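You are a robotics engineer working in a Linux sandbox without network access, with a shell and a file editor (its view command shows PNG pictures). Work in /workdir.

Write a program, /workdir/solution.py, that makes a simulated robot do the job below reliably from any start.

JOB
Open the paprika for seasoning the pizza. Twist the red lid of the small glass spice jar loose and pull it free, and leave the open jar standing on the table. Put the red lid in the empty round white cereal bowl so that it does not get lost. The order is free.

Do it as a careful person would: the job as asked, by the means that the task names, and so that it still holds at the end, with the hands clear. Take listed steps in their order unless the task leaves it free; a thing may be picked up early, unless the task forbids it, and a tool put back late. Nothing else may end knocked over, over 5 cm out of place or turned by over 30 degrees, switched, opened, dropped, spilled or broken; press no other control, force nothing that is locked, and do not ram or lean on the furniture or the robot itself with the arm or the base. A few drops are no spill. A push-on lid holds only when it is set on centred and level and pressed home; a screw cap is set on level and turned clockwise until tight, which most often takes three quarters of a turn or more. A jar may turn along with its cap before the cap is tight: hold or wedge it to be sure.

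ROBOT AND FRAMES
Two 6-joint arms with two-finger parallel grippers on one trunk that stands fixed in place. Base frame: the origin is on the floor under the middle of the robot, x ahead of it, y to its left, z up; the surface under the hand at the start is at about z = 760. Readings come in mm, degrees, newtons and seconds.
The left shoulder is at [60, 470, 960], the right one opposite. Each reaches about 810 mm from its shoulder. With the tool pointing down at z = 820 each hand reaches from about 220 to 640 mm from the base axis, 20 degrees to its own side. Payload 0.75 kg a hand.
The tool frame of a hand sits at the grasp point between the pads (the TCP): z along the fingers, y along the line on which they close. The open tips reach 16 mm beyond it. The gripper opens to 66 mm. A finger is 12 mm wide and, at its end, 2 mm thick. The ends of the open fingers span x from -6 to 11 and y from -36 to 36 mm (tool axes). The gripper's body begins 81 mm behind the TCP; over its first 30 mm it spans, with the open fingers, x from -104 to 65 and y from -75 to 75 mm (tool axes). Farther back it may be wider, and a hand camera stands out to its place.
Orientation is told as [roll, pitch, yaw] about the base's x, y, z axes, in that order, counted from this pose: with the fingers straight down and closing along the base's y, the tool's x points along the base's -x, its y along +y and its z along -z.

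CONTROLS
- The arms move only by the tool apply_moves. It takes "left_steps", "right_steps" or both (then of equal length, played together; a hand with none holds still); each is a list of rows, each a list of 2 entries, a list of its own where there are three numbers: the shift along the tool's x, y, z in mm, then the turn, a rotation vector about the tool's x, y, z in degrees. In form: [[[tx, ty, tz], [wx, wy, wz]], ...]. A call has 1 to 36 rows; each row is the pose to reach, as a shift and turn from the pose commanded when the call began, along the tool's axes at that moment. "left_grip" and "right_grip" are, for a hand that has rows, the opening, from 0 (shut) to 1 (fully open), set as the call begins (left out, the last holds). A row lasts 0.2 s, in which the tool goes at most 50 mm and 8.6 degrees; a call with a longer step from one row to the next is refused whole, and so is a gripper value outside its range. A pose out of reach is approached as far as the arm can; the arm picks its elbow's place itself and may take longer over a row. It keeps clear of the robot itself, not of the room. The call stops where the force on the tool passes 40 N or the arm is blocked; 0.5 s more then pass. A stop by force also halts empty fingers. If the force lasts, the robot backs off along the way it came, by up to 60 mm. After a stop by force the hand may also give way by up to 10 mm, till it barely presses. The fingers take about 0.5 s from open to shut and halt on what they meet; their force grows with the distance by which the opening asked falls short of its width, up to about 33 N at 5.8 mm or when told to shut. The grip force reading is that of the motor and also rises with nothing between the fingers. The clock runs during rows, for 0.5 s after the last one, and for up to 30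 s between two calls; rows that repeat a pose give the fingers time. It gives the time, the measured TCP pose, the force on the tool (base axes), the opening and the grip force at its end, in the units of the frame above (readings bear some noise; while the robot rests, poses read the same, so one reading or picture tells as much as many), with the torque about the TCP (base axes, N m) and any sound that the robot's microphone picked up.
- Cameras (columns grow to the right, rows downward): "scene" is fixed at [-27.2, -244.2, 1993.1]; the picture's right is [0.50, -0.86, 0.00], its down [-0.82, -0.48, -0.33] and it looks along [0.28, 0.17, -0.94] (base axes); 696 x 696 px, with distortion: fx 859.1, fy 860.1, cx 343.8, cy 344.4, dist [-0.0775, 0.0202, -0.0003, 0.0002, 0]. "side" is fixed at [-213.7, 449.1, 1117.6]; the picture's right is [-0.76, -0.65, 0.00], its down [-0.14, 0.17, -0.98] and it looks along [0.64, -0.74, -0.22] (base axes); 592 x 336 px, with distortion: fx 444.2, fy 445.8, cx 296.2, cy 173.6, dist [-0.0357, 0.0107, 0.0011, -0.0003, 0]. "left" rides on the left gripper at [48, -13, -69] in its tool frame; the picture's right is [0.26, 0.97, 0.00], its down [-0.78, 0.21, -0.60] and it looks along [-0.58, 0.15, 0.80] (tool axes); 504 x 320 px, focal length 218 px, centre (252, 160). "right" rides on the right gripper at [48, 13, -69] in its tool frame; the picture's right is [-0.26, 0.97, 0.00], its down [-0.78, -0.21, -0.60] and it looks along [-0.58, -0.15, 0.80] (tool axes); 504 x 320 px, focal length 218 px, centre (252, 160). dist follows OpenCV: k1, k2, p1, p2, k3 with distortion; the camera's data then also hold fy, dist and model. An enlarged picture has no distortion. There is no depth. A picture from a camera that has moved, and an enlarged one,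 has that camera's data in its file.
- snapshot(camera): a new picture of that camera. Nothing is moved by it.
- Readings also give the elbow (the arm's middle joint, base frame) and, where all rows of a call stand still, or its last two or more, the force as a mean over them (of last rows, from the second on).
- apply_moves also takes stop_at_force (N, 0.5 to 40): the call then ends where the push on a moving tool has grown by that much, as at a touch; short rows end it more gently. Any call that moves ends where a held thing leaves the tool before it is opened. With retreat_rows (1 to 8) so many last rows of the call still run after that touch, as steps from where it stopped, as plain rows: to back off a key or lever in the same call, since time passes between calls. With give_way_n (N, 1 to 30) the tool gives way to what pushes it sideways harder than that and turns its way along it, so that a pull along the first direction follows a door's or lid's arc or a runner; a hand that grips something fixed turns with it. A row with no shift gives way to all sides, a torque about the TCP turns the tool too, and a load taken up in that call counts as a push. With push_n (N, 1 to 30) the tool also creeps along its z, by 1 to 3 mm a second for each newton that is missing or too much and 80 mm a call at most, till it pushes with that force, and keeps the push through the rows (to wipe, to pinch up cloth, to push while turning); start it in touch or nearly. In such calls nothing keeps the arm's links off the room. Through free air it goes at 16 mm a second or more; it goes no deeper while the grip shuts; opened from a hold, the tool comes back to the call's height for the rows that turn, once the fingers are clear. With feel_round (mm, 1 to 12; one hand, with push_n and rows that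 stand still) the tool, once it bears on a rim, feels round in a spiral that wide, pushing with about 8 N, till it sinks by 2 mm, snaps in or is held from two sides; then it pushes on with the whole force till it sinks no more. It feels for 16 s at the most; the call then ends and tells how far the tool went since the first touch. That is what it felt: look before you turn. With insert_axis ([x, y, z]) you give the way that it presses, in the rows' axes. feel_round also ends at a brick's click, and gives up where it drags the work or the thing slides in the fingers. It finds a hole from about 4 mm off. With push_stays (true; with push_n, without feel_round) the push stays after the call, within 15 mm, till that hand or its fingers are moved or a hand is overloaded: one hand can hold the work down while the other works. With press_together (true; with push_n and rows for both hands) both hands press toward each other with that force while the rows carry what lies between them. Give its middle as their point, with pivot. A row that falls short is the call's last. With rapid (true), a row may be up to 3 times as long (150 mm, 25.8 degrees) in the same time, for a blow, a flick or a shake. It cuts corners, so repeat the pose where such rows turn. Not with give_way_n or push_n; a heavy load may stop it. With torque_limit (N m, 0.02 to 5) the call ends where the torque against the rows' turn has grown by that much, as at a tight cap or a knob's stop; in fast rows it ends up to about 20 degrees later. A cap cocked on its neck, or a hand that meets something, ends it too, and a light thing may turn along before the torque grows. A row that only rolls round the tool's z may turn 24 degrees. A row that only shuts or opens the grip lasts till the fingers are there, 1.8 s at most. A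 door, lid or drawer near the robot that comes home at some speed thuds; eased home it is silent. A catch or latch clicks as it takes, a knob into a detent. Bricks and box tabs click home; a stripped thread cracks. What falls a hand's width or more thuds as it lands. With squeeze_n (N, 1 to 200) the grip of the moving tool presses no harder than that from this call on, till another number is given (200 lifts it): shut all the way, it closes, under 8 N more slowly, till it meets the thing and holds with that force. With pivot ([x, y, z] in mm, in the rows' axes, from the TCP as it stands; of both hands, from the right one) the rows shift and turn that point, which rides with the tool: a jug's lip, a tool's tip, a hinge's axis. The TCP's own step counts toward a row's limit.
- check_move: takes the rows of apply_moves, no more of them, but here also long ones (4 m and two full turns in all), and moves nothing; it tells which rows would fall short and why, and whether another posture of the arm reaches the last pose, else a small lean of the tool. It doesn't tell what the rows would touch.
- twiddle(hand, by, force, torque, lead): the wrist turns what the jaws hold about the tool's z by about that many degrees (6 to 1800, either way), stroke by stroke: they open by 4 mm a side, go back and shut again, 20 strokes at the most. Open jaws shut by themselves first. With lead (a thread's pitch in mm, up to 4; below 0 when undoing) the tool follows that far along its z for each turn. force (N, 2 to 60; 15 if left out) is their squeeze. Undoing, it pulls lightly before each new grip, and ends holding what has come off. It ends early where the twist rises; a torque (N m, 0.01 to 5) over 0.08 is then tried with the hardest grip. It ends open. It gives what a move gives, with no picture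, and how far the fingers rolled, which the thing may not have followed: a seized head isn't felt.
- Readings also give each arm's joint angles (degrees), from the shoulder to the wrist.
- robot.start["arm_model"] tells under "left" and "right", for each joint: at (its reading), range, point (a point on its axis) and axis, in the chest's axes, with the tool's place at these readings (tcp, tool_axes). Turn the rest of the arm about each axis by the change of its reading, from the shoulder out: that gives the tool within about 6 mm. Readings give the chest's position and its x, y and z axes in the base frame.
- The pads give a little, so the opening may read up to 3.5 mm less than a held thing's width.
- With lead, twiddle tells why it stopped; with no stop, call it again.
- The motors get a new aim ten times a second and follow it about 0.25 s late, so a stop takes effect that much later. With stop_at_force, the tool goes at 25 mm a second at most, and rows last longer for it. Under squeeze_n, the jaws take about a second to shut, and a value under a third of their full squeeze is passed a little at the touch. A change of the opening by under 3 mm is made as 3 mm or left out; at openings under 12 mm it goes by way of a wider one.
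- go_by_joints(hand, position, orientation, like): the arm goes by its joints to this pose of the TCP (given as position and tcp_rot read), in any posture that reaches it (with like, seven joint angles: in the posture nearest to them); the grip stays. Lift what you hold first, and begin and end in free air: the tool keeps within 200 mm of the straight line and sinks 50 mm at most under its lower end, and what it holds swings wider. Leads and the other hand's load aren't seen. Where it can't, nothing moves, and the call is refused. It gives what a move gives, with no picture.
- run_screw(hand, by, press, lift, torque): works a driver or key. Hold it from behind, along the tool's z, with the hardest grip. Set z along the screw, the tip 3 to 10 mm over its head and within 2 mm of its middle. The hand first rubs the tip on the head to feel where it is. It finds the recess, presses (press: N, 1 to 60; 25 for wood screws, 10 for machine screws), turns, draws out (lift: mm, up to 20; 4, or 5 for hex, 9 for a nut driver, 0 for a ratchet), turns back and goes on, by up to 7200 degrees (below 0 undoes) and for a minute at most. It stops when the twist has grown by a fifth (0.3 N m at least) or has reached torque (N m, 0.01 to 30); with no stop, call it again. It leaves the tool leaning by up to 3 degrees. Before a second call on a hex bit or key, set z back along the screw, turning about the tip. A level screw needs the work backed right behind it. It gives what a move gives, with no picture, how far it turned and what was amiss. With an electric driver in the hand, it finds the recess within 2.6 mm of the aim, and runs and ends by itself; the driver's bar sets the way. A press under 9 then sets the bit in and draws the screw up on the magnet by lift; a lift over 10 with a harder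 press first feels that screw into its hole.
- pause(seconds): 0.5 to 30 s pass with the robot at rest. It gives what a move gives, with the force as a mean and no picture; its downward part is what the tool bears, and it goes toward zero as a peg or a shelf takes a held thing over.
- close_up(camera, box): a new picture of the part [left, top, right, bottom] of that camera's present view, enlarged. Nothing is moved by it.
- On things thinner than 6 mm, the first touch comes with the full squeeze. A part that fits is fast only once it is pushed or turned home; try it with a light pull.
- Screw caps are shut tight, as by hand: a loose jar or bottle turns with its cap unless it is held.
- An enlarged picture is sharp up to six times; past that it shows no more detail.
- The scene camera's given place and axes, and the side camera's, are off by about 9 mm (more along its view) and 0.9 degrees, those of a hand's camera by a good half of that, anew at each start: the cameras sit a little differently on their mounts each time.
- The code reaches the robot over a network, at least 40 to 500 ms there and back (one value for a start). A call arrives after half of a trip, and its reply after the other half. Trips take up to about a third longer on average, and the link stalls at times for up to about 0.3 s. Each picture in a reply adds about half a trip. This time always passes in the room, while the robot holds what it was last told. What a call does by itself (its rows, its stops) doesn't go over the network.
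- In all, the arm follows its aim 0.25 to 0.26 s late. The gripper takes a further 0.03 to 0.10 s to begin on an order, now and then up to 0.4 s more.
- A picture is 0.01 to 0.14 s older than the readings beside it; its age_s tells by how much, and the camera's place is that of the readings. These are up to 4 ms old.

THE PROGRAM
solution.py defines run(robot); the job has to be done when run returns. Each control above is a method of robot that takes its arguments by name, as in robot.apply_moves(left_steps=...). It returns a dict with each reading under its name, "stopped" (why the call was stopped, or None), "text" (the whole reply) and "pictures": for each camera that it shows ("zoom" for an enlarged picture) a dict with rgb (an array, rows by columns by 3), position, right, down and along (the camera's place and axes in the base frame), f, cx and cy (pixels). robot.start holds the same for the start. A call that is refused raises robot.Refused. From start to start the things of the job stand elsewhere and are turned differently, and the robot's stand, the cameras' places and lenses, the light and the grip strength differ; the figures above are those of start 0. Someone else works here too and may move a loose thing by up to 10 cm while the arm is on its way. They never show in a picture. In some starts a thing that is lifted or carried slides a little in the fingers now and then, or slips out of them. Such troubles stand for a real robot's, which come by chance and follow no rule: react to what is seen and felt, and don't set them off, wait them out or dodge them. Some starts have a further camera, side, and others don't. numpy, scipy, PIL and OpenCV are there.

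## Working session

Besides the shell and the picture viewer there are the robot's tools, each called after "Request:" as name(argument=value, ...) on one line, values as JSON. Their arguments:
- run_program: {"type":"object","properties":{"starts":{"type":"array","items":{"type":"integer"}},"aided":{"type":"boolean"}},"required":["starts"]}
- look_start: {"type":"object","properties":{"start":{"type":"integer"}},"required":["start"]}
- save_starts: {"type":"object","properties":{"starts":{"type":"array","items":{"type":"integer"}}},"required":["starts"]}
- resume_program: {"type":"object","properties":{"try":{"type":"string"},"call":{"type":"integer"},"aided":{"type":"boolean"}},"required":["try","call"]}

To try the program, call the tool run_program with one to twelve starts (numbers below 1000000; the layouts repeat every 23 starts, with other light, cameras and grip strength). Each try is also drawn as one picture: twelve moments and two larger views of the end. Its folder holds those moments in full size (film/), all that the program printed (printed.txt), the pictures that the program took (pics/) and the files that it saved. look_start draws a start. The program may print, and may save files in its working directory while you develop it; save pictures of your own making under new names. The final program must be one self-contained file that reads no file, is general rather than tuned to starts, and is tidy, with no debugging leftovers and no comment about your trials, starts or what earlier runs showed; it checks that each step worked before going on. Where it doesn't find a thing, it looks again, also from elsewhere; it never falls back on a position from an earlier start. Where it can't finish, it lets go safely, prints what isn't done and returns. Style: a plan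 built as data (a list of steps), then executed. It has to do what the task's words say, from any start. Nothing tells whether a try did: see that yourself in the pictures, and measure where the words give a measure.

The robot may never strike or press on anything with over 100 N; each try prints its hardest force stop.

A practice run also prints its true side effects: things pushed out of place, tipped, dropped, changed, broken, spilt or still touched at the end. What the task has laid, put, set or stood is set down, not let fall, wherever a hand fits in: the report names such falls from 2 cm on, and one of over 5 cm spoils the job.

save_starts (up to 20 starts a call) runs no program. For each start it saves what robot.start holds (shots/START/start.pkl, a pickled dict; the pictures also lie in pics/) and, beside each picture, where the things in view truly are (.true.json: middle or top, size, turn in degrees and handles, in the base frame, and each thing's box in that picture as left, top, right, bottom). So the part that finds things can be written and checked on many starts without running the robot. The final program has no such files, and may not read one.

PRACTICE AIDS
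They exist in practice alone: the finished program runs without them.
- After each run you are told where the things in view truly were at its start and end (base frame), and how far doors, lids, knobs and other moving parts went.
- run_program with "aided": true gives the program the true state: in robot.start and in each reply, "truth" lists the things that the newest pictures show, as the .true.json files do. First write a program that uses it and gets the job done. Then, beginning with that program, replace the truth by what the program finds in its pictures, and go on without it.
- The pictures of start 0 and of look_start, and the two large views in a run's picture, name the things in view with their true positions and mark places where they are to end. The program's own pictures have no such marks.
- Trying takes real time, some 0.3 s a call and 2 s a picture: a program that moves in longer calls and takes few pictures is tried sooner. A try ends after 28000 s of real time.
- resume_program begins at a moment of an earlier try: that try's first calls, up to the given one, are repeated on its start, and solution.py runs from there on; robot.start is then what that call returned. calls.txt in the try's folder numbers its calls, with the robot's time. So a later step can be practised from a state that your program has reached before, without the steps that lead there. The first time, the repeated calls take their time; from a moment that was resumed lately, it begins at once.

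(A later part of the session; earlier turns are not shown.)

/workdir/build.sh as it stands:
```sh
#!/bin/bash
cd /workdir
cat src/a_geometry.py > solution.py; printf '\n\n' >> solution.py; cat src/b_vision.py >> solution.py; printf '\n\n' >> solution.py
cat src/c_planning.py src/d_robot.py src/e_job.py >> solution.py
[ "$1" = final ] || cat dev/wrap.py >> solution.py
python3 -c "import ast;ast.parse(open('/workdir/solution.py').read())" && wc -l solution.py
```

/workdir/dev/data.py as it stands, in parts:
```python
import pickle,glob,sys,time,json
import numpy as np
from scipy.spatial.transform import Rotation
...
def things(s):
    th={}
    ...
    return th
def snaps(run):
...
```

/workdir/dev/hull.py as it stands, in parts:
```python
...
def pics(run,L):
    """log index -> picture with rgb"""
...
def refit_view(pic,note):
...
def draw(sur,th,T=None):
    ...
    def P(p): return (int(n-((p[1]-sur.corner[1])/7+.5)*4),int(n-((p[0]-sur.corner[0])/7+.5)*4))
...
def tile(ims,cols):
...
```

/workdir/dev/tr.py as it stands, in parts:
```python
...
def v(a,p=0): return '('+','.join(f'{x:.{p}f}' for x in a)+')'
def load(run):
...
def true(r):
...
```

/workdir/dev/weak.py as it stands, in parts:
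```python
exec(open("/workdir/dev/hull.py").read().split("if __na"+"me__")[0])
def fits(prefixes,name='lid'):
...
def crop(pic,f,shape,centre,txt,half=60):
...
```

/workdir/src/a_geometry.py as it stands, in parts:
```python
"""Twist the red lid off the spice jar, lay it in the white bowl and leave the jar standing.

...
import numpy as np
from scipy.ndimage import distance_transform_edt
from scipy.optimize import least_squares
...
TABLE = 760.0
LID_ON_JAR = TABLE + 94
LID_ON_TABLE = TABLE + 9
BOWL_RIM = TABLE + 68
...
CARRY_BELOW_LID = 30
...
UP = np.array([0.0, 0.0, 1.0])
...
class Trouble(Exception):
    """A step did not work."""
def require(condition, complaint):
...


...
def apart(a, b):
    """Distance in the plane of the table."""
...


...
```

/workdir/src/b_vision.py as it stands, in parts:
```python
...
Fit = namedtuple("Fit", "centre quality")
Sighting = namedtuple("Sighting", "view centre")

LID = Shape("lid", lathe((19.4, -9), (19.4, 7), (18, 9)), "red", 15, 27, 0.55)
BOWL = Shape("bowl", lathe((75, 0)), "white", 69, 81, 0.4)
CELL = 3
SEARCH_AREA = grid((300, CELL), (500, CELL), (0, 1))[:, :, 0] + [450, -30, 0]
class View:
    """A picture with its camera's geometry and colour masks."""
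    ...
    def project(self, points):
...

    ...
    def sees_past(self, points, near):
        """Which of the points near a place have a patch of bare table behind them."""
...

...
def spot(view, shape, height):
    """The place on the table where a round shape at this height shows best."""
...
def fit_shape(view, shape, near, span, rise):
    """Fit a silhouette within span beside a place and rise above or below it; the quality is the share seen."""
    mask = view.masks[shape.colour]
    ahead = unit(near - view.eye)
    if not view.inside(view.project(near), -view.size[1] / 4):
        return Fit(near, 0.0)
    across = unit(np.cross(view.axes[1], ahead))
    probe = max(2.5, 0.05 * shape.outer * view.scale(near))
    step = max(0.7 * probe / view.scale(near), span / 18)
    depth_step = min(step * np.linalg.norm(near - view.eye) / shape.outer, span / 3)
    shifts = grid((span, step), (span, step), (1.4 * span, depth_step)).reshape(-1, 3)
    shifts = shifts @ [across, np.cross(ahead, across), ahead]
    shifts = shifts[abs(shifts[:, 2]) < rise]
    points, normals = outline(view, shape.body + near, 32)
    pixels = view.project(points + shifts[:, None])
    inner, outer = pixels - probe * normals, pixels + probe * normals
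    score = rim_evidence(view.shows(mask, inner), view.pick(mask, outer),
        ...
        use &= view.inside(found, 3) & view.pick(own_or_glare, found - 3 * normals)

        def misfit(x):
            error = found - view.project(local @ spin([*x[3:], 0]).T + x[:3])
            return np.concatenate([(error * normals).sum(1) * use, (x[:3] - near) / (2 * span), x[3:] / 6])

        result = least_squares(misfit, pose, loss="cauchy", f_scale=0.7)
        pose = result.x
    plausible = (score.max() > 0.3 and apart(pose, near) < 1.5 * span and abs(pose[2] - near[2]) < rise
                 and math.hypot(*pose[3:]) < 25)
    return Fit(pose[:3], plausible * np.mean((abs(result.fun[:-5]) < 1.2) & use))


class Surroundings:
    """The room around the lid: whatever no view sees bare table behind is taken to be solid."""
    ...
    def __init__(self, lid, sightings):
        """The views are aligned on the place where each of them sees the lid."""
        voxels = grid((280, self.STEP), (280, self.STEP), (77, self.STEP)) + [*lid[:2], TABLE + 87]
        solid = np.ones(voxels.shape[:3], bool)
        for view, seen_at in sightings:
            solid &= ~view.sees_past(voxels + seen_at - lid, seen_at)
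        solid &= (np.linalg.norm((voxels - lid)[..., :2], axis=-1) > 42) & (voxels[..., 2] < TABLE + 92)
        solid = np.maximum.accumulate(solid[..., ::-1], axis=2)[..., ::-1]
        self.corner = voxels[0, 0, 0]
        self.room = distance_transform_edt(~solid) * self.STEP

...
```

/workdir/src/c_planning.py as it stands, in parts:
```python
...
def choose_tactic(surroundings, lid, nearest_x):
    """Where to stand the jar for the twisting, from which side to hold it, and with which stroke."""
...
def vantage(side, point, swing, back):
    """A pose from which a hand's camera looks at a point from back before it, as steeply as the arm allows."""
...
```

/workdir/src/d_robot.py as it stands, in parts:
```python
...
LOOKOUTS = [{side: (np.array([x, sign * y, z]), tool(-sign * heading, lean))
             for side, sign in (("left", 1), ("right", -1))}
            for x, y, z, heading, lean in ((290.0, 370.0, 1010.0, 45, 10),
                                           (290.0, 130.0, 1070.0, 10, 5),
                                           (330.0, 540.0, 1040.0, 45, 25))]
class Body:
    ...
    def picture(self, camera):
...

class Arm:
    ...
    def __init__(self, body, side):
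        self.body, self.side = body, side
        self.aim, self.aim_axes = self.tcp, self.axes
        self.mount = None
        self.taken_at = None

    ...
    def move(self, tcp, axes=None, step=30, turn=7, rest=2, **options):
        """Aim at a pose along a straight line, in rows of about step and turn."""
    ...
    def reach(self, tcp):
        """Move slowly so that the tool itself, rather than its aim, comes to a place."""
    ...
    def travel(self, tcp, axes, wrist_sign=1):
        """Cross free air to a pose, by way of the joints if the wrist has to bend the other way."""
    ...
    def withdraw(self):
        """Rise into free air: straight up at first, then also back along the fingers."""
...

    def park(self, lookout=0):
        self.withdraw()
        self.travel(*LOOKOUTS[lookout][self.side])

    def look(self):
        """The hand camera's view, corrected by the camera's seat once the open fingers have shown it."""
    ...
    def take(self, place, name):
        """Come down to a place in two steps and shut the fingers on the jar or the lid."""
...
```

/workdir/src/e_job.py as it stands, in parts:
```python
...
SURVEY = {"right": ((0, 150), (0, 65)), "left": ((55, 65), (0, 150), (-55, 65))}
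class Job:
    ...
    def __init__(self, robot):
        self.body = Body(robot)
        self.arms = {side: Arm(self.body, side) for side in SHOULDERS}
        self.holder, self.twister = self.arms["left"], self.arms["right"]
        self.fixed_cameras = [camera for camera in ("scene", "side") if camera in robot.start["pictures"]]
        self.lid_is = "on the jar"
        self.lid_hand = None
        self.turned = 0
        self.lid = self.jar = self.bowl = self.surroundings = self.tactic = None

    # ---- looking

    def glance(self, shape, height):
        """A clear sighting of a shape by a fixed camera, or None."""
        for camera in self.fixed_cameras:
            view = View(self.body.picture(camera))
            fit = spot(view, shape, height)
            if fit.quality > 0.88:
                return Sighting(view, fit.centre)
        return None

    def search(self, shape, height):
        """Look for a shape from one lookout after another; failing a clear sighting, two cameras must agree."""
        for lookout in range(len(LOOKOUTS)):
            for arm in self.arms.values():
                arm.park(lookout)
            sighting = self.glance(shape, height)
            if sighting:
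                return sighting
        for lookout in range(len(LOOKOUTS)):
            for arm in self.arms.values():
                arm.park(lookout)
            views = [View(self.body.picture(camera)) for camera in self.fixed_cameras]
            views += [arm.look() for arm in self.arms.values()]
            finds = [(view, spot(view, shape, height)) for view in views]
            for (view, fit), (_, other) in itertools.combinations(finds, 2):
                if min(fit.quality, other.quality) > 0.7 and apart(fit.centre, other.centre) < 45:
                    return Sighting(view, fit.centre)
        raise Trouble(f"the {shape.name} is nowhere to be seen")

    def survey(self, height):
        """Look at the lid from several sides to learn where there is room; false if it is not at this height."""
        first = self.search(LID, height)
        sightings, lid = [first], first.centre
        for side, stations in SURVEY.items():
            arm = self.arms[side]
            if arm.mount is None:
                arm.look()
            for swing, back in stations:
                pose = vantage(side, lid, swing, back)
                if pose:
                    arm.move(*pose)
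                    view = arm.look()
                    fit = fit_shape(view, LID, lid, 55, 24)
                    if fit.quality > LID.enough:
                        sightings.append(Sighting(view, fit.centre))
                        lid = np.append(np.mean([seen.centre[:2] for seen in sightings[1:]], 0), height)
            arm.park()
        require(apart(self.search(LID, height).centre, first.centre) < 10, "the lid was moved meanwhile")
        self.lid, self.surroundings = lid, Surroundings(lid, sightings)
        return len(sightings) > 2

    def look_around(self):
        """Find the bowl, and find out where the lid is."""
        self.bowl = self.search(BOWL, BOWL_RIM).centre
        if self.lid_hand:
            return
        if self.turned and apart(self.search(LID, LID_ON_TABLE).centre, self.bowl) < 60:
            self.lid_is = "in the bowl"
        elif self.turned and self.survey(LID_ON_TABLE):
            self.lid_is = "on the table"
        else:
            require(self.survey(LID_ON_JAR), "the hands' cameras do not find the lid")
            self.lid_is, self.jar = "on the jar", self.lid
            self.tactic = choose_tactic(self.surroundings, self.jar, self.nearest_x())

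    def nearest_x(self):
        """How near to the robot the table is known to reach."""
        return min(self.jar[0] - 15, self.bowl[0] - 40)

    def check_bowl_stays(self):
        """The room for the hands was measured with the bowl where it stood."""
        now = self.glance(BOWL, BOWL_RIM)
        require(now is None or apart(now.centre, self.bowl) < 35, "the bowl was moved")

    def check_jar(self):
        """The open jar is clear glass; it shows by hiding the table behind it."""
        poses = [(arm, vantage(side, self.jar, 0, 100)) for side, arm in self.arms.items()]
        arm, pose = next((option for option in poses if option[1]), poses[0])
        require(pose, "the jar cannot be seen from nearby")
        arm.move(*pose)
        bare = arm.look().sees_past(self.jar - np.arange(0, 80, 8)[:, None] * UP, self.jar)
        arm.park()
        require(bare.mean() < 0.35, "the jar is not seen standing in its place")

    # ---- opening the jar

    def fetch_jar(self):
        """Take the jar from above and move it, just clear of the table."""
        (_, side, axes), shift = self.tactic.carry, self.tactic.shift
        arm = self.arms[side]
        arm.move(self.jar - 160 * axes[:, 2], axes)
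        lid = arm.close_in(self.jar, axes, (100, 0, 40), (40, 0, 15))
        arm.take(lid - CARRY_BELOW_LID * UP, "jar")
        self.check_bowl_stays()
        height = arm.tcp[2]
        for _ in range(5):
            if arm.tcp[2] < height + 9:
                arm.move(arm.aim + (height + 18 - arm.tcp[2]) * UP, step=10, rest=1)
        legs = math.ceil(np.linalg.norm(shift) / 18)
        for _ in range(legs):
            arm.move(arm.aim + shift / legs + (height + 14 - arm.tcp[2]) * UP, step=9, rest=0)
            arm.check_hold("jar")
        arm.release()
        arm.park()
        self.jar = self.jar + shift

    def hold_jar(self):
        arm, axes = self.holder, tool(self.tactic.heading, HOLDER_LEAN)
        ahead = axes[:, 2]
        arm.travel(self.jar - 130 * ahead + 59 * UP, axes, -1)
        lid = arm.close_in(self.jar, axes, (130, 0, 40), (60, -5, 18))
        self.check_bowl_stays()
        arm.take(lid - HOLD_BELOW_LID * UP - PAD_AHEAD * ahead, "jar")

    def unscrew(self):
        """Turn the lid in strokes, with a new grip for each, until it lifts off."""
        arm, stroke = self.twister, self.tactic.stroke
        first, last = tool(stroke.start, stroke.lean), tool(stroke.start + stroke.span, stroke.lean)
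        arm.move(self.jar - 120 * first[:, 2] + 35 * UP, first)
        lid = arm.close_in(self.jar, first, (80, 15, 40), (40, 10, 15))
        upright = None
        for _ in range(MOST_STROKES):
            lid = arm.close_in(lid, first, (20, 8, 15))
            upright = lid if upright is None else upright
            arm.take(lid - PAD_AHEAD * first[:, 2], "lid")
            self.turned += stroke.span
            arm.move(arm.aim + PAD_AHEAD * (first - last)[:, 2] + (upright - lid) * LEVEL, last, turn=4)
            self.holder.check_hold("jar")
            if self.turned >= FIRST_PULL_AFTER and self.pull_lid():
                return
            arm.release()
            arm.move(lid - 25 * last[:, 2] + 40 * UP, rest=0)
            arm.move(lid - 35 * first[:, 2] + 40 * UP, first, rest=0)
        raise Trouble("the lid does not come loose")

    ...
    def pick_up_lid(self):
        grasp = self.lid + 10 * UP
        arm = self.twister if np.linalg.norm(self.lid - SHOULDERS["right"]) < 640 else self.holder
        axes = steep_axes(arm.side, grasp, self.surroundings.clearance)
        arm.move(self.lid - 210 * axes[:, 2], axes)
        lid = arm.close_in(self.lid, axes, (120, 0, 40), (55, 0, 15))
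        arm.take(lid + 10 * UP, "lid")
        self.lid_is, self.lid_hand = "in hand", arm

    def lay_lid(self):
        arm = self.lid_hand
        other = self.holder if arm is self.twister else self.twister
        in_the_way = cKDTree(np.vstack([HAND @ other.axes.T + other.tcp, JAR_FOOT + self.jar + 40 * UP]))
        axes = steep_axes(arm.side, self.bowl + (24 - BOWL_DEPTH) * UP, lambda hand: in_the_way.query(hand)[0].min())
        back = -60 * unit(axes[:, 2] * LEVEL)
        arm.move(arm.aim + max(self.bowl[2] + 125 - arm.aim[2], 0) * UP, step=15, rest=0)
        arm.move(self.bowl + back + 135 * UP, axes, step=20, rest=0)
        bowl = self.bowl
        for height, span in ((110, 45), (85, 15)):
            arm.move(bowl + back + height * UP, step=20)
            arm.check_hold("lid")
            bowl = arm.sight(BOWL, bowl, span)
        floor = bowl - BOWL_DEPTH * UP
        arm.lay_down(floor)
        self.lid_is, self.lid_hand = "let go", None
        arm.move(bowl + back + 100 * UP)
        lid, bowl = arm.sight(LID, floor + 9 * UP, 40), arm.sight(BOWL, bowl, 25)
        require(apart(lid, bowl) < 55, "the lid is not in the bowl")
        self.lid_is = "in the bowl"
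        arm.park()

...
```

```bash
cd /workdir && cat dev/hull.py | head -60; python3 dev/tr.py 013_start11 0 75 | cut -c1-170
```

```text
import sys,glob,pickle,json,cv2
for f in 'a_geometry b_vision c_planning'.split(): exec(open(f'/workdir/src/{f}.py').read())
exec(open('/workdir/dev/data.py').read())
sys.path.insert(0,'/workdir/dev')
from tr import load,true,v
from PIL import Image
def pics(run,L):
    """log index -> picture with rgb"""
    fs=sorted(f for f in glob.glob(run+'/pics/*.png') if not f.split('/')[-1].startswith('000')); out={}; j=0
    for i,(n,k,r,who,notes) in enumerate(L):
        if n=='snapshot':
            c=k['camera']; assert fs[j].endswith(c+'.png'),(fs[j],c)
            out[i]=dict(r['pictures'][c],rgb=np.array(Image.open(fs[j]).convert('RGB')),file=fs[j]); j+=1
    return out
def refit_view(pic,note):
    w=View(pic); w.eye,w.axes=note[5],note[6]; return w
def sightings(run,L):
    P=pics(run,L); out=[]; J=None
    for i,(n,k,r,who,notes) in enumerate(L):
        for f in notes.get('spot',[]):
            if f[0]=='lid' and J is None: J=f[1]; out=[(View(P[i]),J)]
        if who.endswith('survey.look') and n=='snapshot':
            if k['camera']=='scene': out.append((View(P[i]),J))
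            elif 'fit_shape' in notes and notes['fit_shape'][0][4]>.55: f=notes['fit_shape'][0]; out.append((refit_view(P[i],f),f[3]))
        if 'choose_tactic' in notes: break
    return out
def draw(sur,th,T=None):
    h=(sur.room==0).sum(2); img=cv2.applyColorMap((h*21).astype(np.uint8),cv2.COLORMAP_HOT); img[h==0]=(90,70,70)
    img=cv2.resize(img[::-1,::-1],None,fx=4,fy=4,interpolation=cv2.INTER_NEAREST); n=img.shape[0]
    def P(p): return (int(n-((p[1]-sur.corner[1])/7+.5)*4),int(n-((p[0]-sur.corner[0])/7+.5)*4))
    S=th['salt shaker']
    for c,r in((th['lid'],21.5),(S,21),(th['small bowl'],75),(S+[216,-52,0],94),(S+[214,-255,0],108)): cv2.circle(img,P(c),int(r*4/7),(255,160,0),1)
    cv2.line(img,P([S[0]-190,900]),P([S[0]-190,-900]),(0,255,0),1)
    if T:
        w=th['lid']+T.shift; cv2.circle(img,P(w),12,(0,255,0),2); cv2.line(img,P(w),P(w-110*tool(T.heading,65)[:,2]),(0,255,0),2)
    return img
def tile(ims,cols):
    ims=ims+[0*ims[0]]*(-len(ims)%cols); return np.vstack([np.hstack(ims[i:i+cols]) for i in range(0,len(ims),cols)])
if __name__=='__main__':
    ims=[]
    for run in sys.argv[1:]:
        run,L=load(run); s=int(run.split('start')[-1]); th=things(s%23); S=sightings(run,L)
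        J=np.append(np.mean([p[:2] for _,p in S[1:]],0),854); sur=Surroundings(J,S)
        try: T=choose_tactic(sur,J,min(J[0]-15,th['small bowl'][0]-40))
        except Trouble: T=None
        im=draw(sur,th,T); cv2.putText(im,f'{s} c{T.cost if T else -1:.0f}',(5,20),0,.7,(255,255,0),2); ims.append(im)
    cv2.imwrite('/tmp/m0.png',tile(ims,4))
/workdir/runs/013_start11 338
0   T: jar(458,32,810)y99t0 lid(458,32,854)y99t0
1 look_around.search.park.travel l (292,369,1009) e(2,-1,-1) F(10,-5,5) g65.9
2 look_around.search.park.travel r (291,-370,1007) e(1,0,-3) F(11,6,5) g65.9
3 look_around.search.glance  spot bowl (330,-111,828) q1.00
4 look_around.survey.search.park.travel l (292,369,1008) e(2,-1,-2) F(9,-3,3) g65.9
5 look_around.survey.search.park.travel r (291,-370,1007) e(1,0,-3) F(8,6,3) g65.9
6 look_around.survey.search.glance  spot lid (465,45,854) q1.00
8 look_around.survey.look  mount q1.00
9 look_around.survey r (367,-78,1015) e(-1,-1,4) F(-11,-15,-6) g65.9
11 look_around.survey.look  lid (458,35,847) q0.94
12 look_around.survey r (390,-49,979) e(-1,-0,-14) F(14,18,4) g65.9
14 look_around.survey.look  lid (461,36,845) q0.90
15 look_around.survey.park.travel r (288,-368,1010) e(-2,2,0) F(10,6,3) g65.9
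17 look_around.survey.look  mount q1.00
18 look_around.survey l (374,71,1004) e(-1,5,2) F(-11,17,-7) g65.9
20 look_around.survey.look  lid (445,41,840) q0.90
21 look_around.survey l (349,150,1002) e(-0,-3,-9) F(12,-14,2) g65.9
23 look_around.survey.look  lid (435,47,865) q0.81
24 look_around.survey l (422,126,1003) e(-5,0,1) F(-14,11,-5) g65.9
26 look_around.survey.look  lid (446,27,854) q0.92
27 look_around.survey.park.travel l (288,366,1008) e(-2,-4,-2) F(10,-5,2) g65.9
28 look_around.survey.search.park.travel l (288,366,1007) e(-2,-4,-3) F(8,-4,1) g65.9
29 look_around.survey.search.park.travel r (286,-370,1009) e(-4,0,-1) F(5,2,-1) g65.9
30 look_around.survey.search.glance  spot lid (465,45,854) q1.00
31 fetch_jar l (404,70,1005) e(-0,2,1) F(-11,16,-5) g65.9
32 fetch_jar.close_in l (421,55,955) e(-0,-2,7) F(-0,0,5) g65.9
34 fetch_jar.close_in.sight.look  lid (452,42,845) q0.85
35 fetch_jar.close_in l (438,48,888) e(-3,-2,6) F(-3,4,4) g65.9
37 fetch_jar.close_in.sight.look  lid (460,46,848) q0.83
38 fetch_jar.take.reach l (452,49,842) e(-2,1,1) F(-13,14,3) g65.9
39 fetch_jar.take.reach l (461,47,818) e(-1,1,2) F(-13,14,4) g65.9
40 fetch_jar.take.grip l (462,45,820) e(0,-0,3) F(-12,13,2) g42.0
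41 fetch_jar.check_bowl_stays.glance  spot bowl (330,-111,828) q1.00 T: jar(458,30,810)y98t1 lid(457,29,855)y98t1
42 fetch_jar l (460,48,820) e(-2,3,-15) F(-1,2,-6) g41.8
43 fetch_jar l (458,51,829) e(-4,6,-24) F(-1,1,-9) g41.8
44 fetch_jar l (448,43,838) e(-0,4,-19) F(16,-17,-6) g41.8
45 fetch_jar l (435,37,835) e(-0,4,-18) F(15,-17,-5) g42.2
46 fetch_jar l (424,30,836) e(2,5,-16) F(14,-17,-4) g41.2
47 fetch_jar.release l (431,22,834) e(10,-3,23) F(4,-2,17) g41.2
48 fetch_jar.release.grip l (424,24,816) e(2,-2,6) F(3,-3,4) g65.9
49 fetch_jar.park.withdraw l (419,30,840) e(-2,4,-21) F(-1,2,-9) g65.9
50 fetch_jar.park.withdraw l (408,38,945) e(2,2,-20) F(-1,2,-9) g65.9
51 fetch_jar.park.travel l (290,369,1011) e(0,-1,1) F(11,-5,3) g65.9
52 hold_jar.travel.by_joints l (406,136,962) e(-3,1,-6) F(-12,4,1) g65.9
53 hold_jar.close_in l (408,134,908) e(-1,-1,-1) F(4,-1,5) g65.9
55 hold_jar.close_in.sight.look  lid (476,29,871) q0.00 T: jar(428,11,810)y93t0 lid(428,11,854)y93t0
56 let_go.release.grip r (285,-370,1010) e(-5,0,0) F(2,1,-1) g65.9
57 let_go.park.travel r (285,-370,1010) e(-5,0,0) F(2,1,0) g65.9
58 let_go.release.grip l (407,135,907) e(-2,-0,-2) F(1,-0,5) g65.9
59 let_go.park.withdraw l (406,136,937) e(-3,2,-22) F(-3,1,-9) g65.9
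60 let_go.park.withdraw l (406,138,945) e(-3,-0,-20) F(3,-3,-8) g65.9
61 let_go.park.travel.by_joints l (292,370,1005) e(2,-0,-5) F(11,-5,2) g65.9
62 look_around.search.park.travel l (291,370,1005) e(1,-0,-5) F(10,-5,2) g65.9
63 look_around.search.park.travel r (285,-370,1010) e(-5,0,0) F(2,0,-1) g65.9
64 look_around.search.glance  spot bowl (330,-111,828) q1.00
65 look_around.survey.search.park.travel l (291,370,1005) e(1,-0,-5) F(8,-5,1) g65.9
66 look_around.survey.search.park.travel r (285,-370,1010) e(-5,0,0) F(1,0,-0) g65.9
67 look_around.survey.search.glance  spot lid (435,24,854) q1.00
68 look_around.survey r (340,-101,1014) e(-0,-1,3) F(-11,-16,-8) g65.9
70 look_around.survey.look  lid (428,15,847) q0.96
71 look_around.survey r (374,-56,1004) e(0,-0,2) F(-10,-13,-4) g65.9
73 look_around.survey.look  lid (431,11,849) q0.92
74 look_around.survey.park.travel r (292,-368,1006) e(2,2,-4) F(12,6,3) g65.9
75 look_around.survey l (345,52,993) e(-3,3,-9) F(-10,18,-7) g65.9
```

```bash
cd /workdir && cat > /tmp/a.py <<'E'
exec(open('/workdir/dev/weak.py').read().split("if __na"+"me__")[0])
F=[f for f in fits(['013']) if f[0]<0.56]
ims=[]
for q,run,i,who,pic,f,T in F:
    print(run,i,who,q,v(f[1]),f[2],v(f[3]),v(T['lid']['centre']) if 'lid' in T else '')
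    ims.append(crop(pic,f,LID,f[3],f'{run[4:]} {i} {who[:5]} {q:.2f}',half=100))
cv2.imwrite('/tmp/m0.png',tile(ims[:15],5))
E
python3 /tmp/a.py
```

```text
013_start11 55 hold_jar 0.0 (409,17,854) (40, 30.0) (476,29,871) (428,11,854)
013_start11 80 look_around 0.0 (425,16,854) (55, 24) (417,17,846) (428,11,854)
013_start11 91 hold_jar 0.0 (423,14,854) (40, 30.0) (482,24,866) (428,11,854)
013_start11 116 look_around 0.0 (425,16,854) (55, 24) (418,17,845) (428,11,854)
013_start11 130 hold_jar 0.0 (463,51,870) (18, 16.799999999999997) (476,27,865) (428,11,854)
013_start11 155 look_around 0.0 (425,16,854) (55, 24) (417,17,845) (428,11,854)
013_start11 166 hold_jar 0.5416666666666666 (423,13,854) (40, 30.0) (462,51,870) (428,11,854)
013_start11 202 hold_jar 0.0 (422,13,854) (40, 30.0) (483,22,864) (428,11,854)
013_start22 24 look_around 0.0 (493,181,854) (55, 24) (512,189,829) (487,172,854)
```

View /tmp/m0.png

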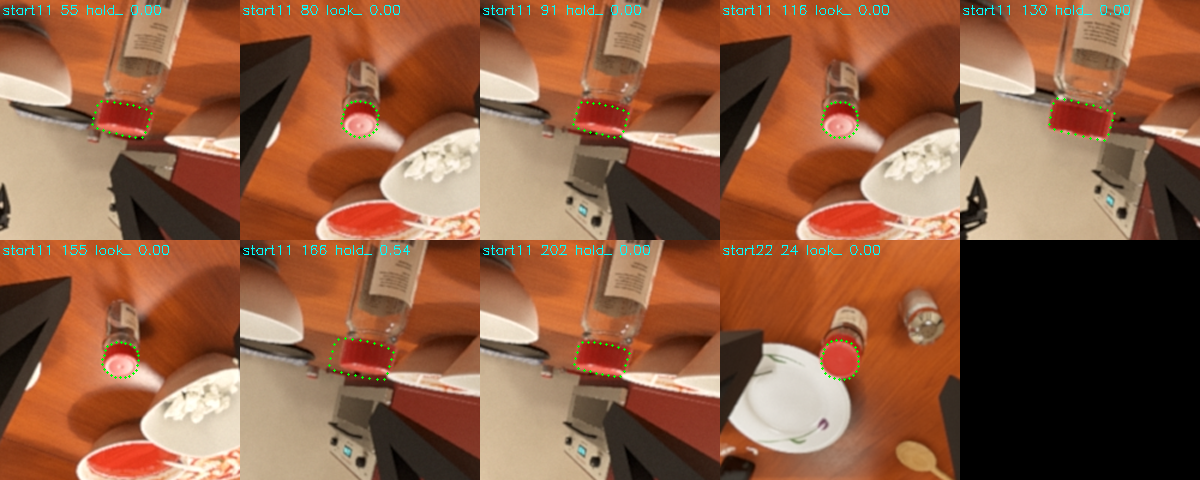

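```bash
cd /workdir && python3 dev/tr.py 013_start11 120 132 | cut -c1-170; python3 dev/tr.py 013_start11 232 262 | cut -c1-170; cat > /tmp/b.py <<'E'
import sys,glob,pickle,numpy as np
sys.path.insert(0,'/workdir/dev')
from tr import *
for run in sorted(glob.glob('/workdir/runs/01[123]_start*')):
    L=pickle.load(open(run+'/log.pkl','rb')); out=[]
    for i,(n,k,r,who,notes) in enumerate(L):
        for f in notes.get('fit_mount',[]): out.append(f"m{k['camera'][0]}{v(f[1])}{v(f[2],1)}")
        if who.startswith('hold_jar') and 'fit_shape' in notes and 'lid' in true(r):
            f=notes['fit_shape'][0]; out.append(v(f[3]-true(r)['lid']['centre'])+f'{f[4]:.1f}')
    print(run[-11:],*out[:6])
E
python3 /tmp/b.py
```

```text
/workdir/runs/013_start11 338
120 look_around.survey.park.travel l (291,369,1006) e(1,-1,-4) F(10,-6,3) g65.9
121 look_around.survey.search.park.travel l (291,370,1006) e(1,-0,-4) F(10,-5,2) g65.9
122 look_around.survey.search.park.travel r (289,-370,1012) e(-1,0,2) F(6,2,0) g65.9
123 look_around.survey.search.glance  spot lid (435,24,854) q1.00 T: jar(428,11,810)y93t0 lid(428,11,854)y93t0
124 hold_jar.travel.by_joints l (400,131,961) e(-2,2,-7) F(-11,4,1) g65.9
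125 hold_jar.close_in l (402,129,907) e(-1,-1,-2) F(2,-2,5) g65.9
127 hold_jar.close_in.sight.look  lid (463,51,870) q0.60
128 hold_jar.close_in l (449,105,882) e(-4,1,-8) F(-12,6,5) g65.9
130 hold_jar.close_in.sight.look  lid (476,27,865) q0.00
131 let_go.release.grip r (289,-370,1012) e(-1,0,2) F(4,1,-1) g65.9
132 let_go.park.travel r (289,-370,1012) e(-1,0,2) F(3,2,-1) g65.9
/workdir/runs/013_start11 338
232 look_around.survey.search.park.travel l (290,369,1007) e(-0,-1,-3) F(11,-5,2) g65.9
233 look_around.survey.search.park.travel r (290,-370,1007) e(-0,0,-3) F(5,3,-1) g65.9
234 look_around.survey.search.glance  spot lid (435,24,854) q1.00 T: jar(428,11,810)y93t0 lid(428,11,854)y93t0
235 hold_jar.travel.by_joints l (399,130,962) e(-3,1,-6) F(-12,6,0) g65.9
236 hold_jar.close_in l (402,129,909) e(-0,1,-0) F(2,-1,5) g65.9
238 hold_jar.close_in.sight.look  lid (466,46,871) q0.56
239 hold_jar.close_in l (452,100,886) e(-5,1,-5) F(-12,8,4) g65.9
241 hold_jar.close_in.sight.look  lid (476,21,865) q0.81
242 hold_jar.check_bowl_stays.glance  spot bowl (330,-111,828) q1.00
243 hold_jar.take.reach l (467,58,842) e(-4,3,-8) F(-12,9,6) g65.9
244 hold_jar.take.reach l (475,25,815) e(-5,3,-9) F(-11,10,6) g65.9
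245 hold_jar.take.grip l (475,24,816) e(-5,2,-9) F(-12,9,6) g39.9
246 unscrew r (374,-47,982) e(-1,-3,-1) F(-9,-14,-2) g65.9
247 unscrew.close_in r (389,-28,932) e(-2,-3,0) F(-10,-13,0) g65.9
249 unscrew.close_in.sight.look  lid (439,13,852) q0.94 T: jar(437,11,810)y94t1 lid(438,11,855)y94t1
250 unscrew.close_in r (420,-5,894) e(-2,0,0) F(-11,-12,2) g65.9
252 unscrew.close_in.sight.look  lid (439,13,851) q0.96
253 unscrew.close_in r (428,4,876) e(-3,-0,1) F(-11,-13,2) g65.9
255 unscrew.close_in.sight.look  lid (439,14,851) q0.94 T: jar(437,10,810)y94t1 lid(438,11,855)y94t1
256 unscrew.take.reach r (433,7,863) e(-3,-1,1) F(-12,-14,2) g65.9
257 unscrew.take.reach r (436,11,855) e(-4,-2,1) F(-11,-14,3) g65.9
258 unscrew.take.grip r (436,12,855) e(-4,-1,1) F(-12,-15,3) g37.6
259 unscrew r (440,12,854) e(-3,-0,-0) F(-24,-21,2) g37.6
260 unscrew.release.grip r (442,13,855) e(-1,1,1) F(1,0,3) g65.5
261 unscrew r (442,-2,886) e(-2,-1,-25) F(-3,-2,-8) g65.5
262 unscrew r (426,-4,901) e(1,-1,-17) F(14,16,-3) g65.5
011_start15 ml(-4,-4,-1)(0.0,0.4,0.4) mr(-5,-4,5)(-0.2,0.0,0.1) (-19,-9,-14)1.0 (-15,-9,-9)0.9
011_start17 ml(-7,1,8)(0.0,-0.2,0.4) mr(0,1,0)(0.1,0.5,-0.5) (-10,-17,-12)0.9 (-9,-16,-6)1.0
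/011_start2 ml(-0,-3,-5)(0.3,0.4,-0.3) mr(3,-3,-7)(-0.3,0.0,-0.2) (14,-5,9)1.0 (11,-1,8)1.0
/011_start3 ml(6,-3,-4)(-0.3,0.2,0.5) mr(-4,-2,10)(0.3,-0.0,-0.4)
/011_start5 ml(-1,0,5)(-0.1,-0.1,-0.5) mr(0,3,-5)(-0.4,-0.2,-0.9) (3,-7,-1)1.0 (3,-7,-1)0.8
/011_start6 ml(0,1,-3)(0.1,-0.3,-0.0) mr(-7,1,5)(0.5,0.4,0.1) (25,-4,4)1.0 (16,-1,6)0.9
/011_start7 ml(5,-1,4)(-0.1,-0.0,0.1) mr(3,-0,2)(-0.1,0.3,-0.1) (-21,-7,3)1.0 (-18,-7,5)0.9
/011_start8 ml(6,-1,2)(-0.1,0.2,-0.1) mr(7,1,-3)(-0.6,0.5,0.7) (28,-6,-7)1.0 (23,-2,-5)0.9
/012_start0 mr(2,2,0)(-0.0,-0.1,-0.0) ml(-5,3,-1)(-0.0,-0.0,-0.5) (3,-8,5)1.0 (3,-5,3)0.9 (5,0,3)0.5 (3,-9,5)1.0
012_start17 mr(-0,1,0)(0.1,0.4,-0.4) ml(-7,1,8)(0.1,-0.2,0.4) (-12,-9,-15)1.0 (-10,-8,-10)0.9 (-17,-19,1)0.0 (-8,-20,-11)1.0
012_start22 ml(-4,2,3)(-0.1,-0.1,0.6) mr(-0,-0,-2)(0.1,0.1,0.0) (-6,-23,-20)0.0 (-8,-13,-19)0.8 (-8,-12,-11)1.0 (-9,-9,-10)0.4
/012_start3 mr(-4,-3,10)(0.3,-0.1,-0.4) ml(6,-3,-4)(-0.3,0.1,0.5) (1,-17,-6)1.0 (-5,-10,-3)0.9 (-6,-10,-4)0.5 (-0,-20,-10)0.8
/012_start6 mr(-7,1,5)(0.5,0.3,0.1) ml(1,2,-3)(0.1,-0.4,-0.0) (21,-4,6)1.0 (16,-3,4)0.9 (15,3,3)0.5
/012_start7 mr(3,-0,2)(-0.2,0.3,-0.0) ml(5,-1,5)(-0.0,-0.1,0.3) (-15,-15,7)0.8 (-12,-10,8)0.8 (-11,-14,13)0.4 (-19,-12,6)0.8
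013_start11 mr(2,-1,-4)(-0.2,0.1,-0.1) ml(1,0,-1)(-0.4,0.1,-0.0) (48,18,17)0.0 (54,13,12)0.0 (35,40,16)0.6 (48,16,11)0.0
013_start17 mr(-0,1,0)(0.1,0.4,-0.4) ml(-7,1,8)(0.1,-0.1,0.4) (-12,-8,-14)1.0 (-11,-8,-10)0.9
013_start22 mr(-0,-0,-3)(0.1,0.1,0.1) ml(-4,2,3)(-0.1,-0.1,0.5) (-6,-23,-20)1.0 (-7,-15,-9)1.0
/013_start3 mr(-4,-2,10)(0.3,-0.1,-0.4) ml(6,-3,-4)(-0.4,0.2,0.4) (-5,-9,-9)0.9 (-4,-12,-5)0.8
/013_start6 mr(-7,1,5)(0.6,0.4,0.0) ml(0,2,-3)(0.1,-0.4,-0.0) (21,-3,5)1.0 (17,-2,4)1.0
/013_start7 mr(3,-0,2)(-0.1,0.4,0.0) ml(5,-1,5)(0.0,-0.1,0.3) (-21,-6,7)1.0 (-17,-9,6)0.9
```

```bash
cd /workdir && cat > /tmp/a.py <<'E'
exec(open('/workdir/dev/hull.py').read().split("if __na"+"me__")[0])
ims=[]
for run in sorted(glob.glob('/workdir/runs/013_start*')):
    L=pickle.load(open(run+'/log.pkl','rb')); P=pics(run,L)
    i=[i for i,l in enumerate(L) if l[3].startswith('check_jar') and l[0]=='snapshot'][0]
    T=true(L[i][2]); w=View(P[i]); j=np.array(T['spice jar']['centre']); u=w.project(j)
    img=cv2.copyMakeBorder(P[i]['rgb'][...,::-1],200,200,200,200,cv2.BORDER_CONSTANT); x,y=(u+200).astype(int)
    c=cv2.resize(img[y-60:y+60,x-60:x+60],(240,240),interpolation=cv2.INTER_CUBIC); cv2.putText(c,run[-7:],(2,14),0,.45,(255,255,0),1); ims.append(c)
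for run in sorted(glob.glob('/workdir/runs/013_start*')):
    L=pickle.load(open(run+'/log.pkl','rb')); P=pics(run,L)
    fs=sorted(glob.glob(run+'/film/*')); 
    i=[i for i in P if L[i][1]['camera']=='scene'][-1]
    T=true(L[i][2]); w=View(P[i]); j=np.array(true(L[-3][2]).get('spice jar',T.get('spice jar'))['centre']); u=w.project(j)
    img=cv2.copyMakeBorder(P[i]['rgb'][...,::-1],200,200,200,200,cv2.BORDER_CONSTANT); x,y=(u+200).astype(int)
    c=cv2.resize(img[y-60:y+60,x-60:x+60],(240,240),interpolation=cv2.INTER_CUBIC); ims.append(c)
print(fs)
cv2.imwrite('/tmp/m0.png',tile(ims,6))
E
python3 /tmp/a.py
```

```text
['/workdir/runs/013_start7/film/00_0s.png', '/workdir/runs/013_start7/film/01_16s.png', '/workdir/runs/013_start7/film/02_33s.png', '/workdir/runs/013_start7/film/03_55s.png', '/workdir/runs/013_start7/film/04_68s.png', '/workdir/runs/013_start7/film/05_92s.png', '/workdir/runs/013_start7/film/06_105s.png', '/workdir/runs/013_start7/film/07_133s.png', '/workdir/runs/013_start7/film/08_157s.png', '/workdir/runs/013_start7/film/09_198s.png', '/workdir/runs/013_start7/film/10_236s.png', '/workdir/runs/013_start7/film/11_292s.png']
```

View /tmp/m0.png

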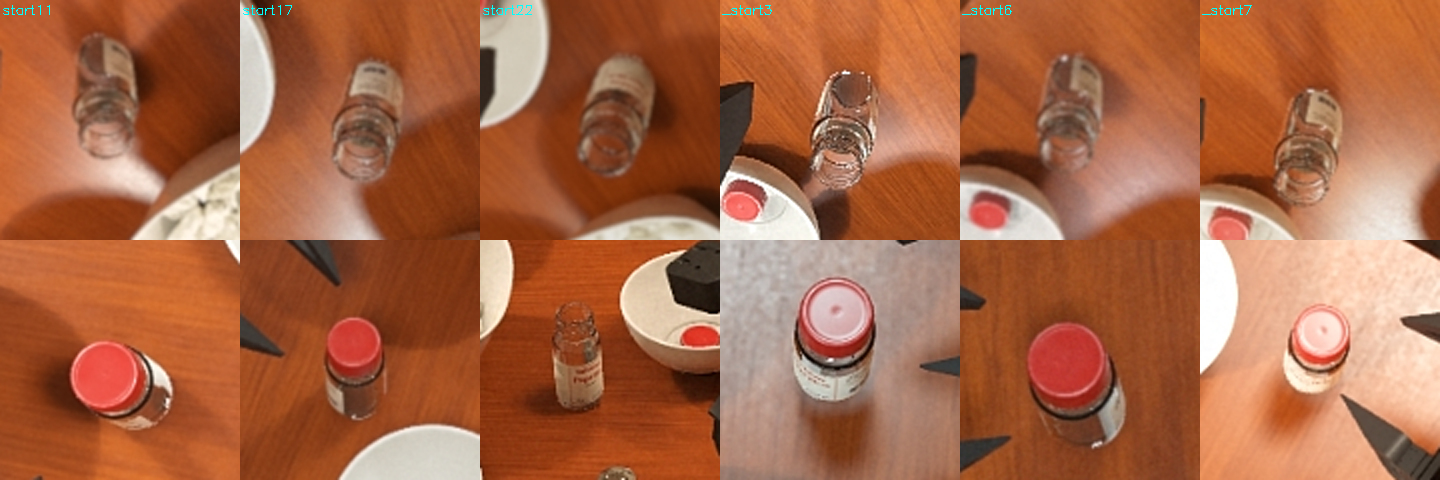

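```bash
cd /workdir && cat > /tmp/a.py <<'E'
exec(open('/workdir/dev/hull.py').read().split("if __na"+"me__")[0])
def surveys(run,L):
    P=pics(run,L); out=[]; cur=None
    for i,(n,k,r,who,notes) in enumerate(L):
        for f in notes.get('spot',[]):
            if f[0]=='lid' and f[2]>.88:
                if cur and len(cur)>1: out.append(cur); cur=None
                else: cur=[(View(P[i]),f[1])]
        if cur and who.endswith('survey.look') and n=='snapshot' and 'fit_shape' in notes and notes['fit_shape'][0][4]>.55:
            f=notes['fit_shape'][0]; cur.append((refit_view(P[i],f),f[3]))
    return out
if __name__=='__main__':
  ims=[]
  for name,cnt in (('013_start22',2),('013_start3',1),('013_start6',1),('013_start17',1),('013_start7',1)):
    run,L=load(name); s=int(run.split('start')[-1]); th=things(s%23)
    for S in surveys(run,L)[:cnt]:
        J=np.append(np.mean([p[:2] for _,p in S[1:]],0),854); sur=Surroundings(J,S)
        try: T=choose_tactic(sur,J,min(J[0]-15,th['small bowl'][0]-40))
        except Trouble: T=None
        im=draw(sur,th,T); cv2.putText(im,f'{s} n{len(S)} c{T.cost if T else -1:.0f}',(5,20),0,.7,(255,255,0),2); ims.append(im)
  cv2.imwrite('/tmp/m0.png',tile(ims,3))
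E
cp /tmp/a.py dev/surv.py; python3 /tmp/a.py
```

```text
(no output)
```

View /tmp/m0.png

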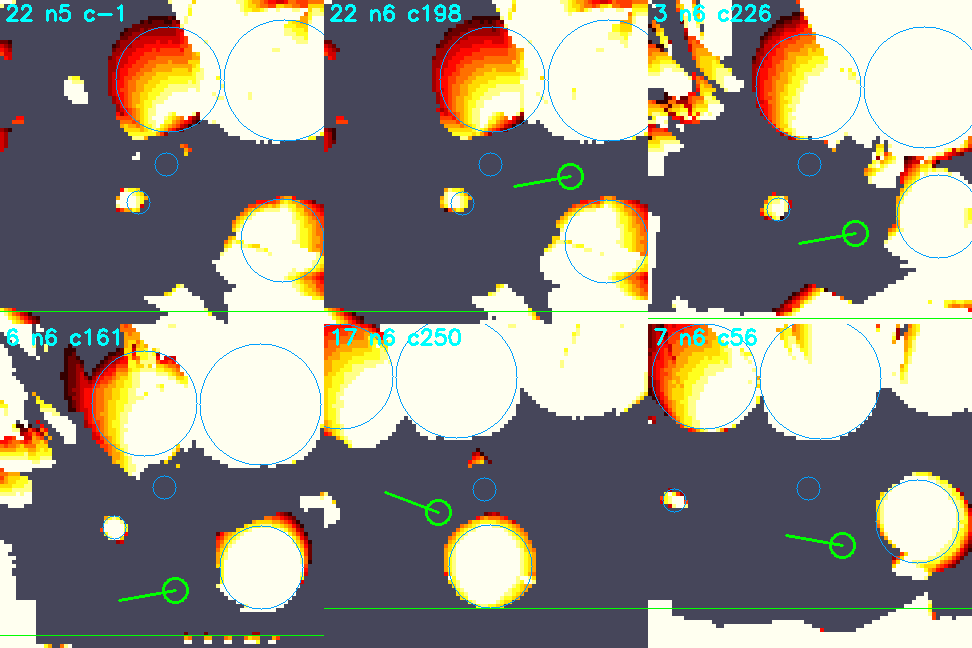

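```bash
cd /workdir && python3 - <<'E'
import re
def sub(path,a,b,cnt=1):
    s=open(path).read(); assert s.count(a)>=1,(path,a); open(path,'w').write(s.replace(a,b,cnt))
A,B,C,D,J=[f'src/{n}.py' for n in 'a_geometry b_vision c_planning d_robot e_job'.split()]
sub(A,'import distance_transform_edt','import distance_transform_edt, label')
sub(B,'Sighting = namedtuple("Sighting", "view centre")','Sighting = namedtuple("Sighting", "shape camera view centre")')
sub(B,'span / 18)','span / 28)')
sub(B,'''        for view, seen_at in sightings:
            solid &= ~view.sees_past(voxels + seen_at - lid, seen_at)
        solid &= (np.linalg.norm((voxels - lid)[..., :2], axis=-1) > 42) & (voxels[..., 2] < TABLE + 92)
''','''        for seen in sightings:
            solid &= ~seen.view.sees_past(voxels + seen.centre - lid, seen.centre)
        distance = np.linalg.norm((voxels - lid)[..., :2], axis=-1)
        solid &= (distance > 42) & (voxels[..., 2] < TABLE + 92)
        blobs = label(solid)[0]
        solid &= np.isin(blobs, blobs[distance > 72])
''')
sub(B,'''        """The views are aligned on the place where each of them sees the lid."""''','''        """Each view is aligned on the lid; specks that lie wholly beside it belong to the jar."""''')
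sub(D,'self.taken_at = None','self.taken_at = math.inf')
s=open(J).read()
a=s.index('    # ---- looking'); b=s.index('    # ---- opening the jar')
s=s[:a]+'''    # ---- looking

    def view(self, camera):
        return self.arms[camera].look() if camera in self.arms else View(self.body.picture(camera))

    def search(self, shape, height):
        """Look for a shape from one lookout after another; failing a clear sighting, two cameras must agree."""
        for cameras, lookout in itertools.product((self.fixed_cameras, [*self.fixed_cameras, *self.arms]), LOOKOUTS):
            for arm in self.arms.values():
                arm.park(lookout)
            likely = []
            for camera in cameras:
                view = self.view(camera)
                fit = spot(view, shape, height)
                sighting = Sighting(shape, camera, view, fit.centre)
                if fit.quality > CLEARLY_SEEN and camera in self.fixed_cameras:
                    return sighting
                if fit.quality > 0.7:
                    for other in likely:
                        if apart(other.centre, fit.centre) < 45:
                            return other
                    likely.append(sighting)
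        raise Trouble(f"the {shape.name} is nowhere to be seen")

    def survey(self, height):
        """Look at the lid from several sides to learn where there is room; false if it is not at this height."""
        self.lid_seen = self.search(LID, height)
        sightings, lid = [], self.lid_seen.centre
        for side, stations in SURVEY.items():
            arm = self.arms[side]
            if arm.mount is None:
                arm.look()
            for swing, back in stations:
                pose = vantage(side, lid, swing, back)
                if pose:
                    arm.move(*pose)
                    view = arm.look()
                    fit = fit_shape(view, LID, lid, 60, 30)
                    if fit.quality > LID.enough:
                        sightings.append(Sighting(LID, side, view, fit.centre))
                        lid = np.append(np.mean([seen.centre[:2] for seen in sightings], 0), height)
            arm.park()
        self.check_unmoved()
        self.lid, self.surroundings = lid, Surroundings(lid, [self.lid_seen, *sightings])
        return len(sightings) > 1

    def look_around(self):
        """Find the bowl, and find out where the lid is."""
        self.bowl_seen = self.search(BOWL, BOWL_RIM)
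        self.bowl = self.bowl_seen.centre
        if self.lid_hand:
            return
        if self.turned and self.survey(LID_ON_TABLE):
            self.lid_is = "in the bowl" if apart(self.lid_seen.centre, self.bowl) < 62 else "on the table"
        else:
            require(self.survey(LID_ON_JAR), "the hands' cameras do not find the lid")
            self.lid_is, self.jar, self.jar_seen = "on the jar", self.lid, self.lid_seen
            self.tactic = choose_tactic(self.surroundings, self.jar, self.nearest_x())

    def nearest_x(self):
        """How near to the robot the table is known to reach."""
        return min(self.jar[0] - 15, self.bowl[0] - 40)

    def check_unmoved(self):
        """The room for the hands was measured with the lid and the bowl where a fixed camera saw them."""
        for seen in (self.lid_seen, self.bowl_seen):
            if seen.camera in self.fixed_cameras:
                now = spot(self.view(seen.camera), seen.shape, seen.centre[2])
                require(now.quality < CLEARLY_SEEN or apart(now.centre, seen.centre) < 25,
                        f"the {seen.shape.name} was moved")

    def check_jar(self):
        """The open jar is clear glass; it shows by hiding the table behind it."""
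        _, camera, _, top = self.jar_seen
        bare = self.view(camera).sees_past(top - np.arange(30, 80, 5)[:, None] * UP, top)
        require(bare.mean() < 0.5, "the jar is not seen standing in its place")

'''+s[b:]
open(J,'w').write(s)
sub(J,'''        self.lid = self.jar = self.bowl = self.surroundings = self.tactic = None''','''        self.lid_seen = self.jar_seen = self.bowl_seen = None
        self.lid = self.jar = self.bowl = self.surroundings = self.tactic = None''')
sub(J,'''        arm.take(lid - CARRY_BELOW_LID * UP, "jar")
        self.check_bowl_stays()''','''        arm.take(lid - CARRY_BELOW_LID * UP, "jar")
        self.check_unmoved()''')
sub(J,'''        arm.park()
        self.jar = self.jar + shift
''','''        before, self.lid_seen = self.lid_seen, self.search(LID, LID_ON_JAR)
        moved = self.lid_seen.centre - before.centre
        require(apart(moved, shift) < 45, "the jar is not where it was set down")
        self.jar, self.jar_seen = self.jar + moved, self.lid_seen
''')
sub(J,'''(130, 0, 40), (60, -5, 18))
        self.check_bowl_stays()''','''(130, 0, 75), (60, -5, 20))
        self.check_unmoved()''')
sub(J,'''(100, 0, 40), (40, 0, 15))''','''(100, 0, 55), (40, 0, 15))''')
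sub(J,'''(80, 15, 40), (40, 10, 15))''','''(80, 15, 55), (40, 10, 15))''')
sub(J,'''(120, 0, 40), (55, 0, 15))''','''(120, 0, 55), (55, 0, 15))''')
sub(J,'((110, 45), (85, 15))','((110, 55), (85, 15))')
sub(D,'''    def park(self, lookout=0):
        self.withdraw()
        self.travel(*LOOKOUTS[lookout][self.side])''','''    def park(self, lookout=LOOKOUTS[0]):
        self.withdraw()
        self.travel(*lookout[self.side])''')
sub(B,'CELL = 3','CLEARLY_SEEN = 0.88\nCELL = 3')
E
cat > /tmp/a.py <<'E'
exec(open('/workdir/dev/weak.py').read().split("if __na"+"me__")[0])
import time
rng=np.random.default_rng(0)
F=fits(['013','012'])
# first sightings with wide span, perturbed expectation
seen=set(); res={}
for q,run,i,who,pic,f,T in F:
    span=f[2][0] if isinstance(f[2],tuple) else f[2]
    if span<40 or who=='lay_lid' or (run,who,i//20) in seen: continue
    seen.add((run,who,i//20))
    w=refit_view(pic,f); ref=fit_shape(w,LID,f[3],12,20)
    if ref.quality<.6: print('weak',run,i,who,round(ref.quality,2)); continue
    S={'hold_jar':75,'look_around':60}.get(who,55); rise=30 if who=='look_around' else .6*S+6
    for _ in range(3):
        d=rng.normal(size=3)*[1,1,.35]; d*=rng.uniform(.2,.8)*S/np.linalg.norm(d); d[2]=np.clip(d[2],-.6*rise,.6*rise)
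        t=time.time(); g=fit_shape(w,LID,ref.centre+d,S,rise); e=np.linalg.norm(g.centre-ref.centre)
        res.setdefault(who,[]).append((g.quality>.55,e,time.time()-t))
        if g.quality<.55 or e>12: print(run,i,who,v(d),round(g.quality,2),v(g.centre-ref.centre))
for k,r in res.items(): r=np.array(r); print(k,len(r),r[:,0].mean().round(3),np.percentile(r[:,1],[50,95]).round(1),r[:,2].mean().round(2))
E
python3 /tmp/a.py
```

```text
012_start7 263 look_around (-29,9,-2) 0.85 (19,-2,-22)
weak 013_start11 80 look_around 0.0
013_start11 91 hold_jar (-43,19,-2) 0.98 (-6,13,2)
weak 013_start11 127 hold_jar 0.0
weak 013_start11 166 hold_jar 0.0
weak 013_start11 238 hold_jar 0.0
013_start22 24 look_around (-11,5,7) 0.85 (-20,-8,29)
013_start22 24 look_around (21,24,-15) 0.0 (-22,-9,32)
look_around 237 0.996 [0.3 2.1] 0.06
fetch_jar 18 1.0 [0.2 0.4] 0.12
hold_jar 24 1.0 [0.4 9.7] 0.12
unscrew 18 1.0 [0.1 0.3] 0.14
```

```bash
cd /workdir && cat > /tmp/a.py <<'E'
exec(open('/workdir/dev/weak.py').read().split("if __na"+"me__")[0])
src=open('/workdir/src/b_vision.py').read().replace("    plausible = (","    print('   ',round(score.max(),2),pose.round(0),np.mean((abs(result.fun[:-5]) < 1.2) & use).round(2))\n    plausible = (")
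exec(src)
for q,run,i,who,pic,f,T in fits(['013_start11']):
    if i in (80,116,55,127,166,238):
        w=refit_view(pic,f); print(i); g=fit_shape(w,LID,f[1],*((60,30) if who=='look_around' else (75,51)))
        if i==80:
            u=w.project(g.centre).astype(int); print(w.rgb[u[1]-16:u[1]+17:4,u[0]].astype(int).tolist())
E
python3 /tmp/a.py
```

```text
55
    0.97 [486.  11. 867.  -7.  -0.] 0.85
80
    1.0 [421.  12. 839. -18.  -7.] 0.9
[[145, 74, 59], [150, 23, 11], [160, 29, 19], [238, 144, 133], [242, 163, 151], [240, 166, 155], [241, 166, 155], [232, 149, 137], [208, 142, 117]]
116
    1.0 [419.  16. 843. -24. -23.] 0.83
127
    0.98 [488.  15. 862.  -7.  -0.] 0.98
166
    0.95 [488.  15. 862.  -7.  -1.] 0.94
238
    0.98 [487.  15. 862.  -6.  -0.] 0.88
```

```bash
cd /workdir && ./build.sh && python3 -m pyflakes solution.py 2>/dev/null | head
```

```text
901 solution.py
```

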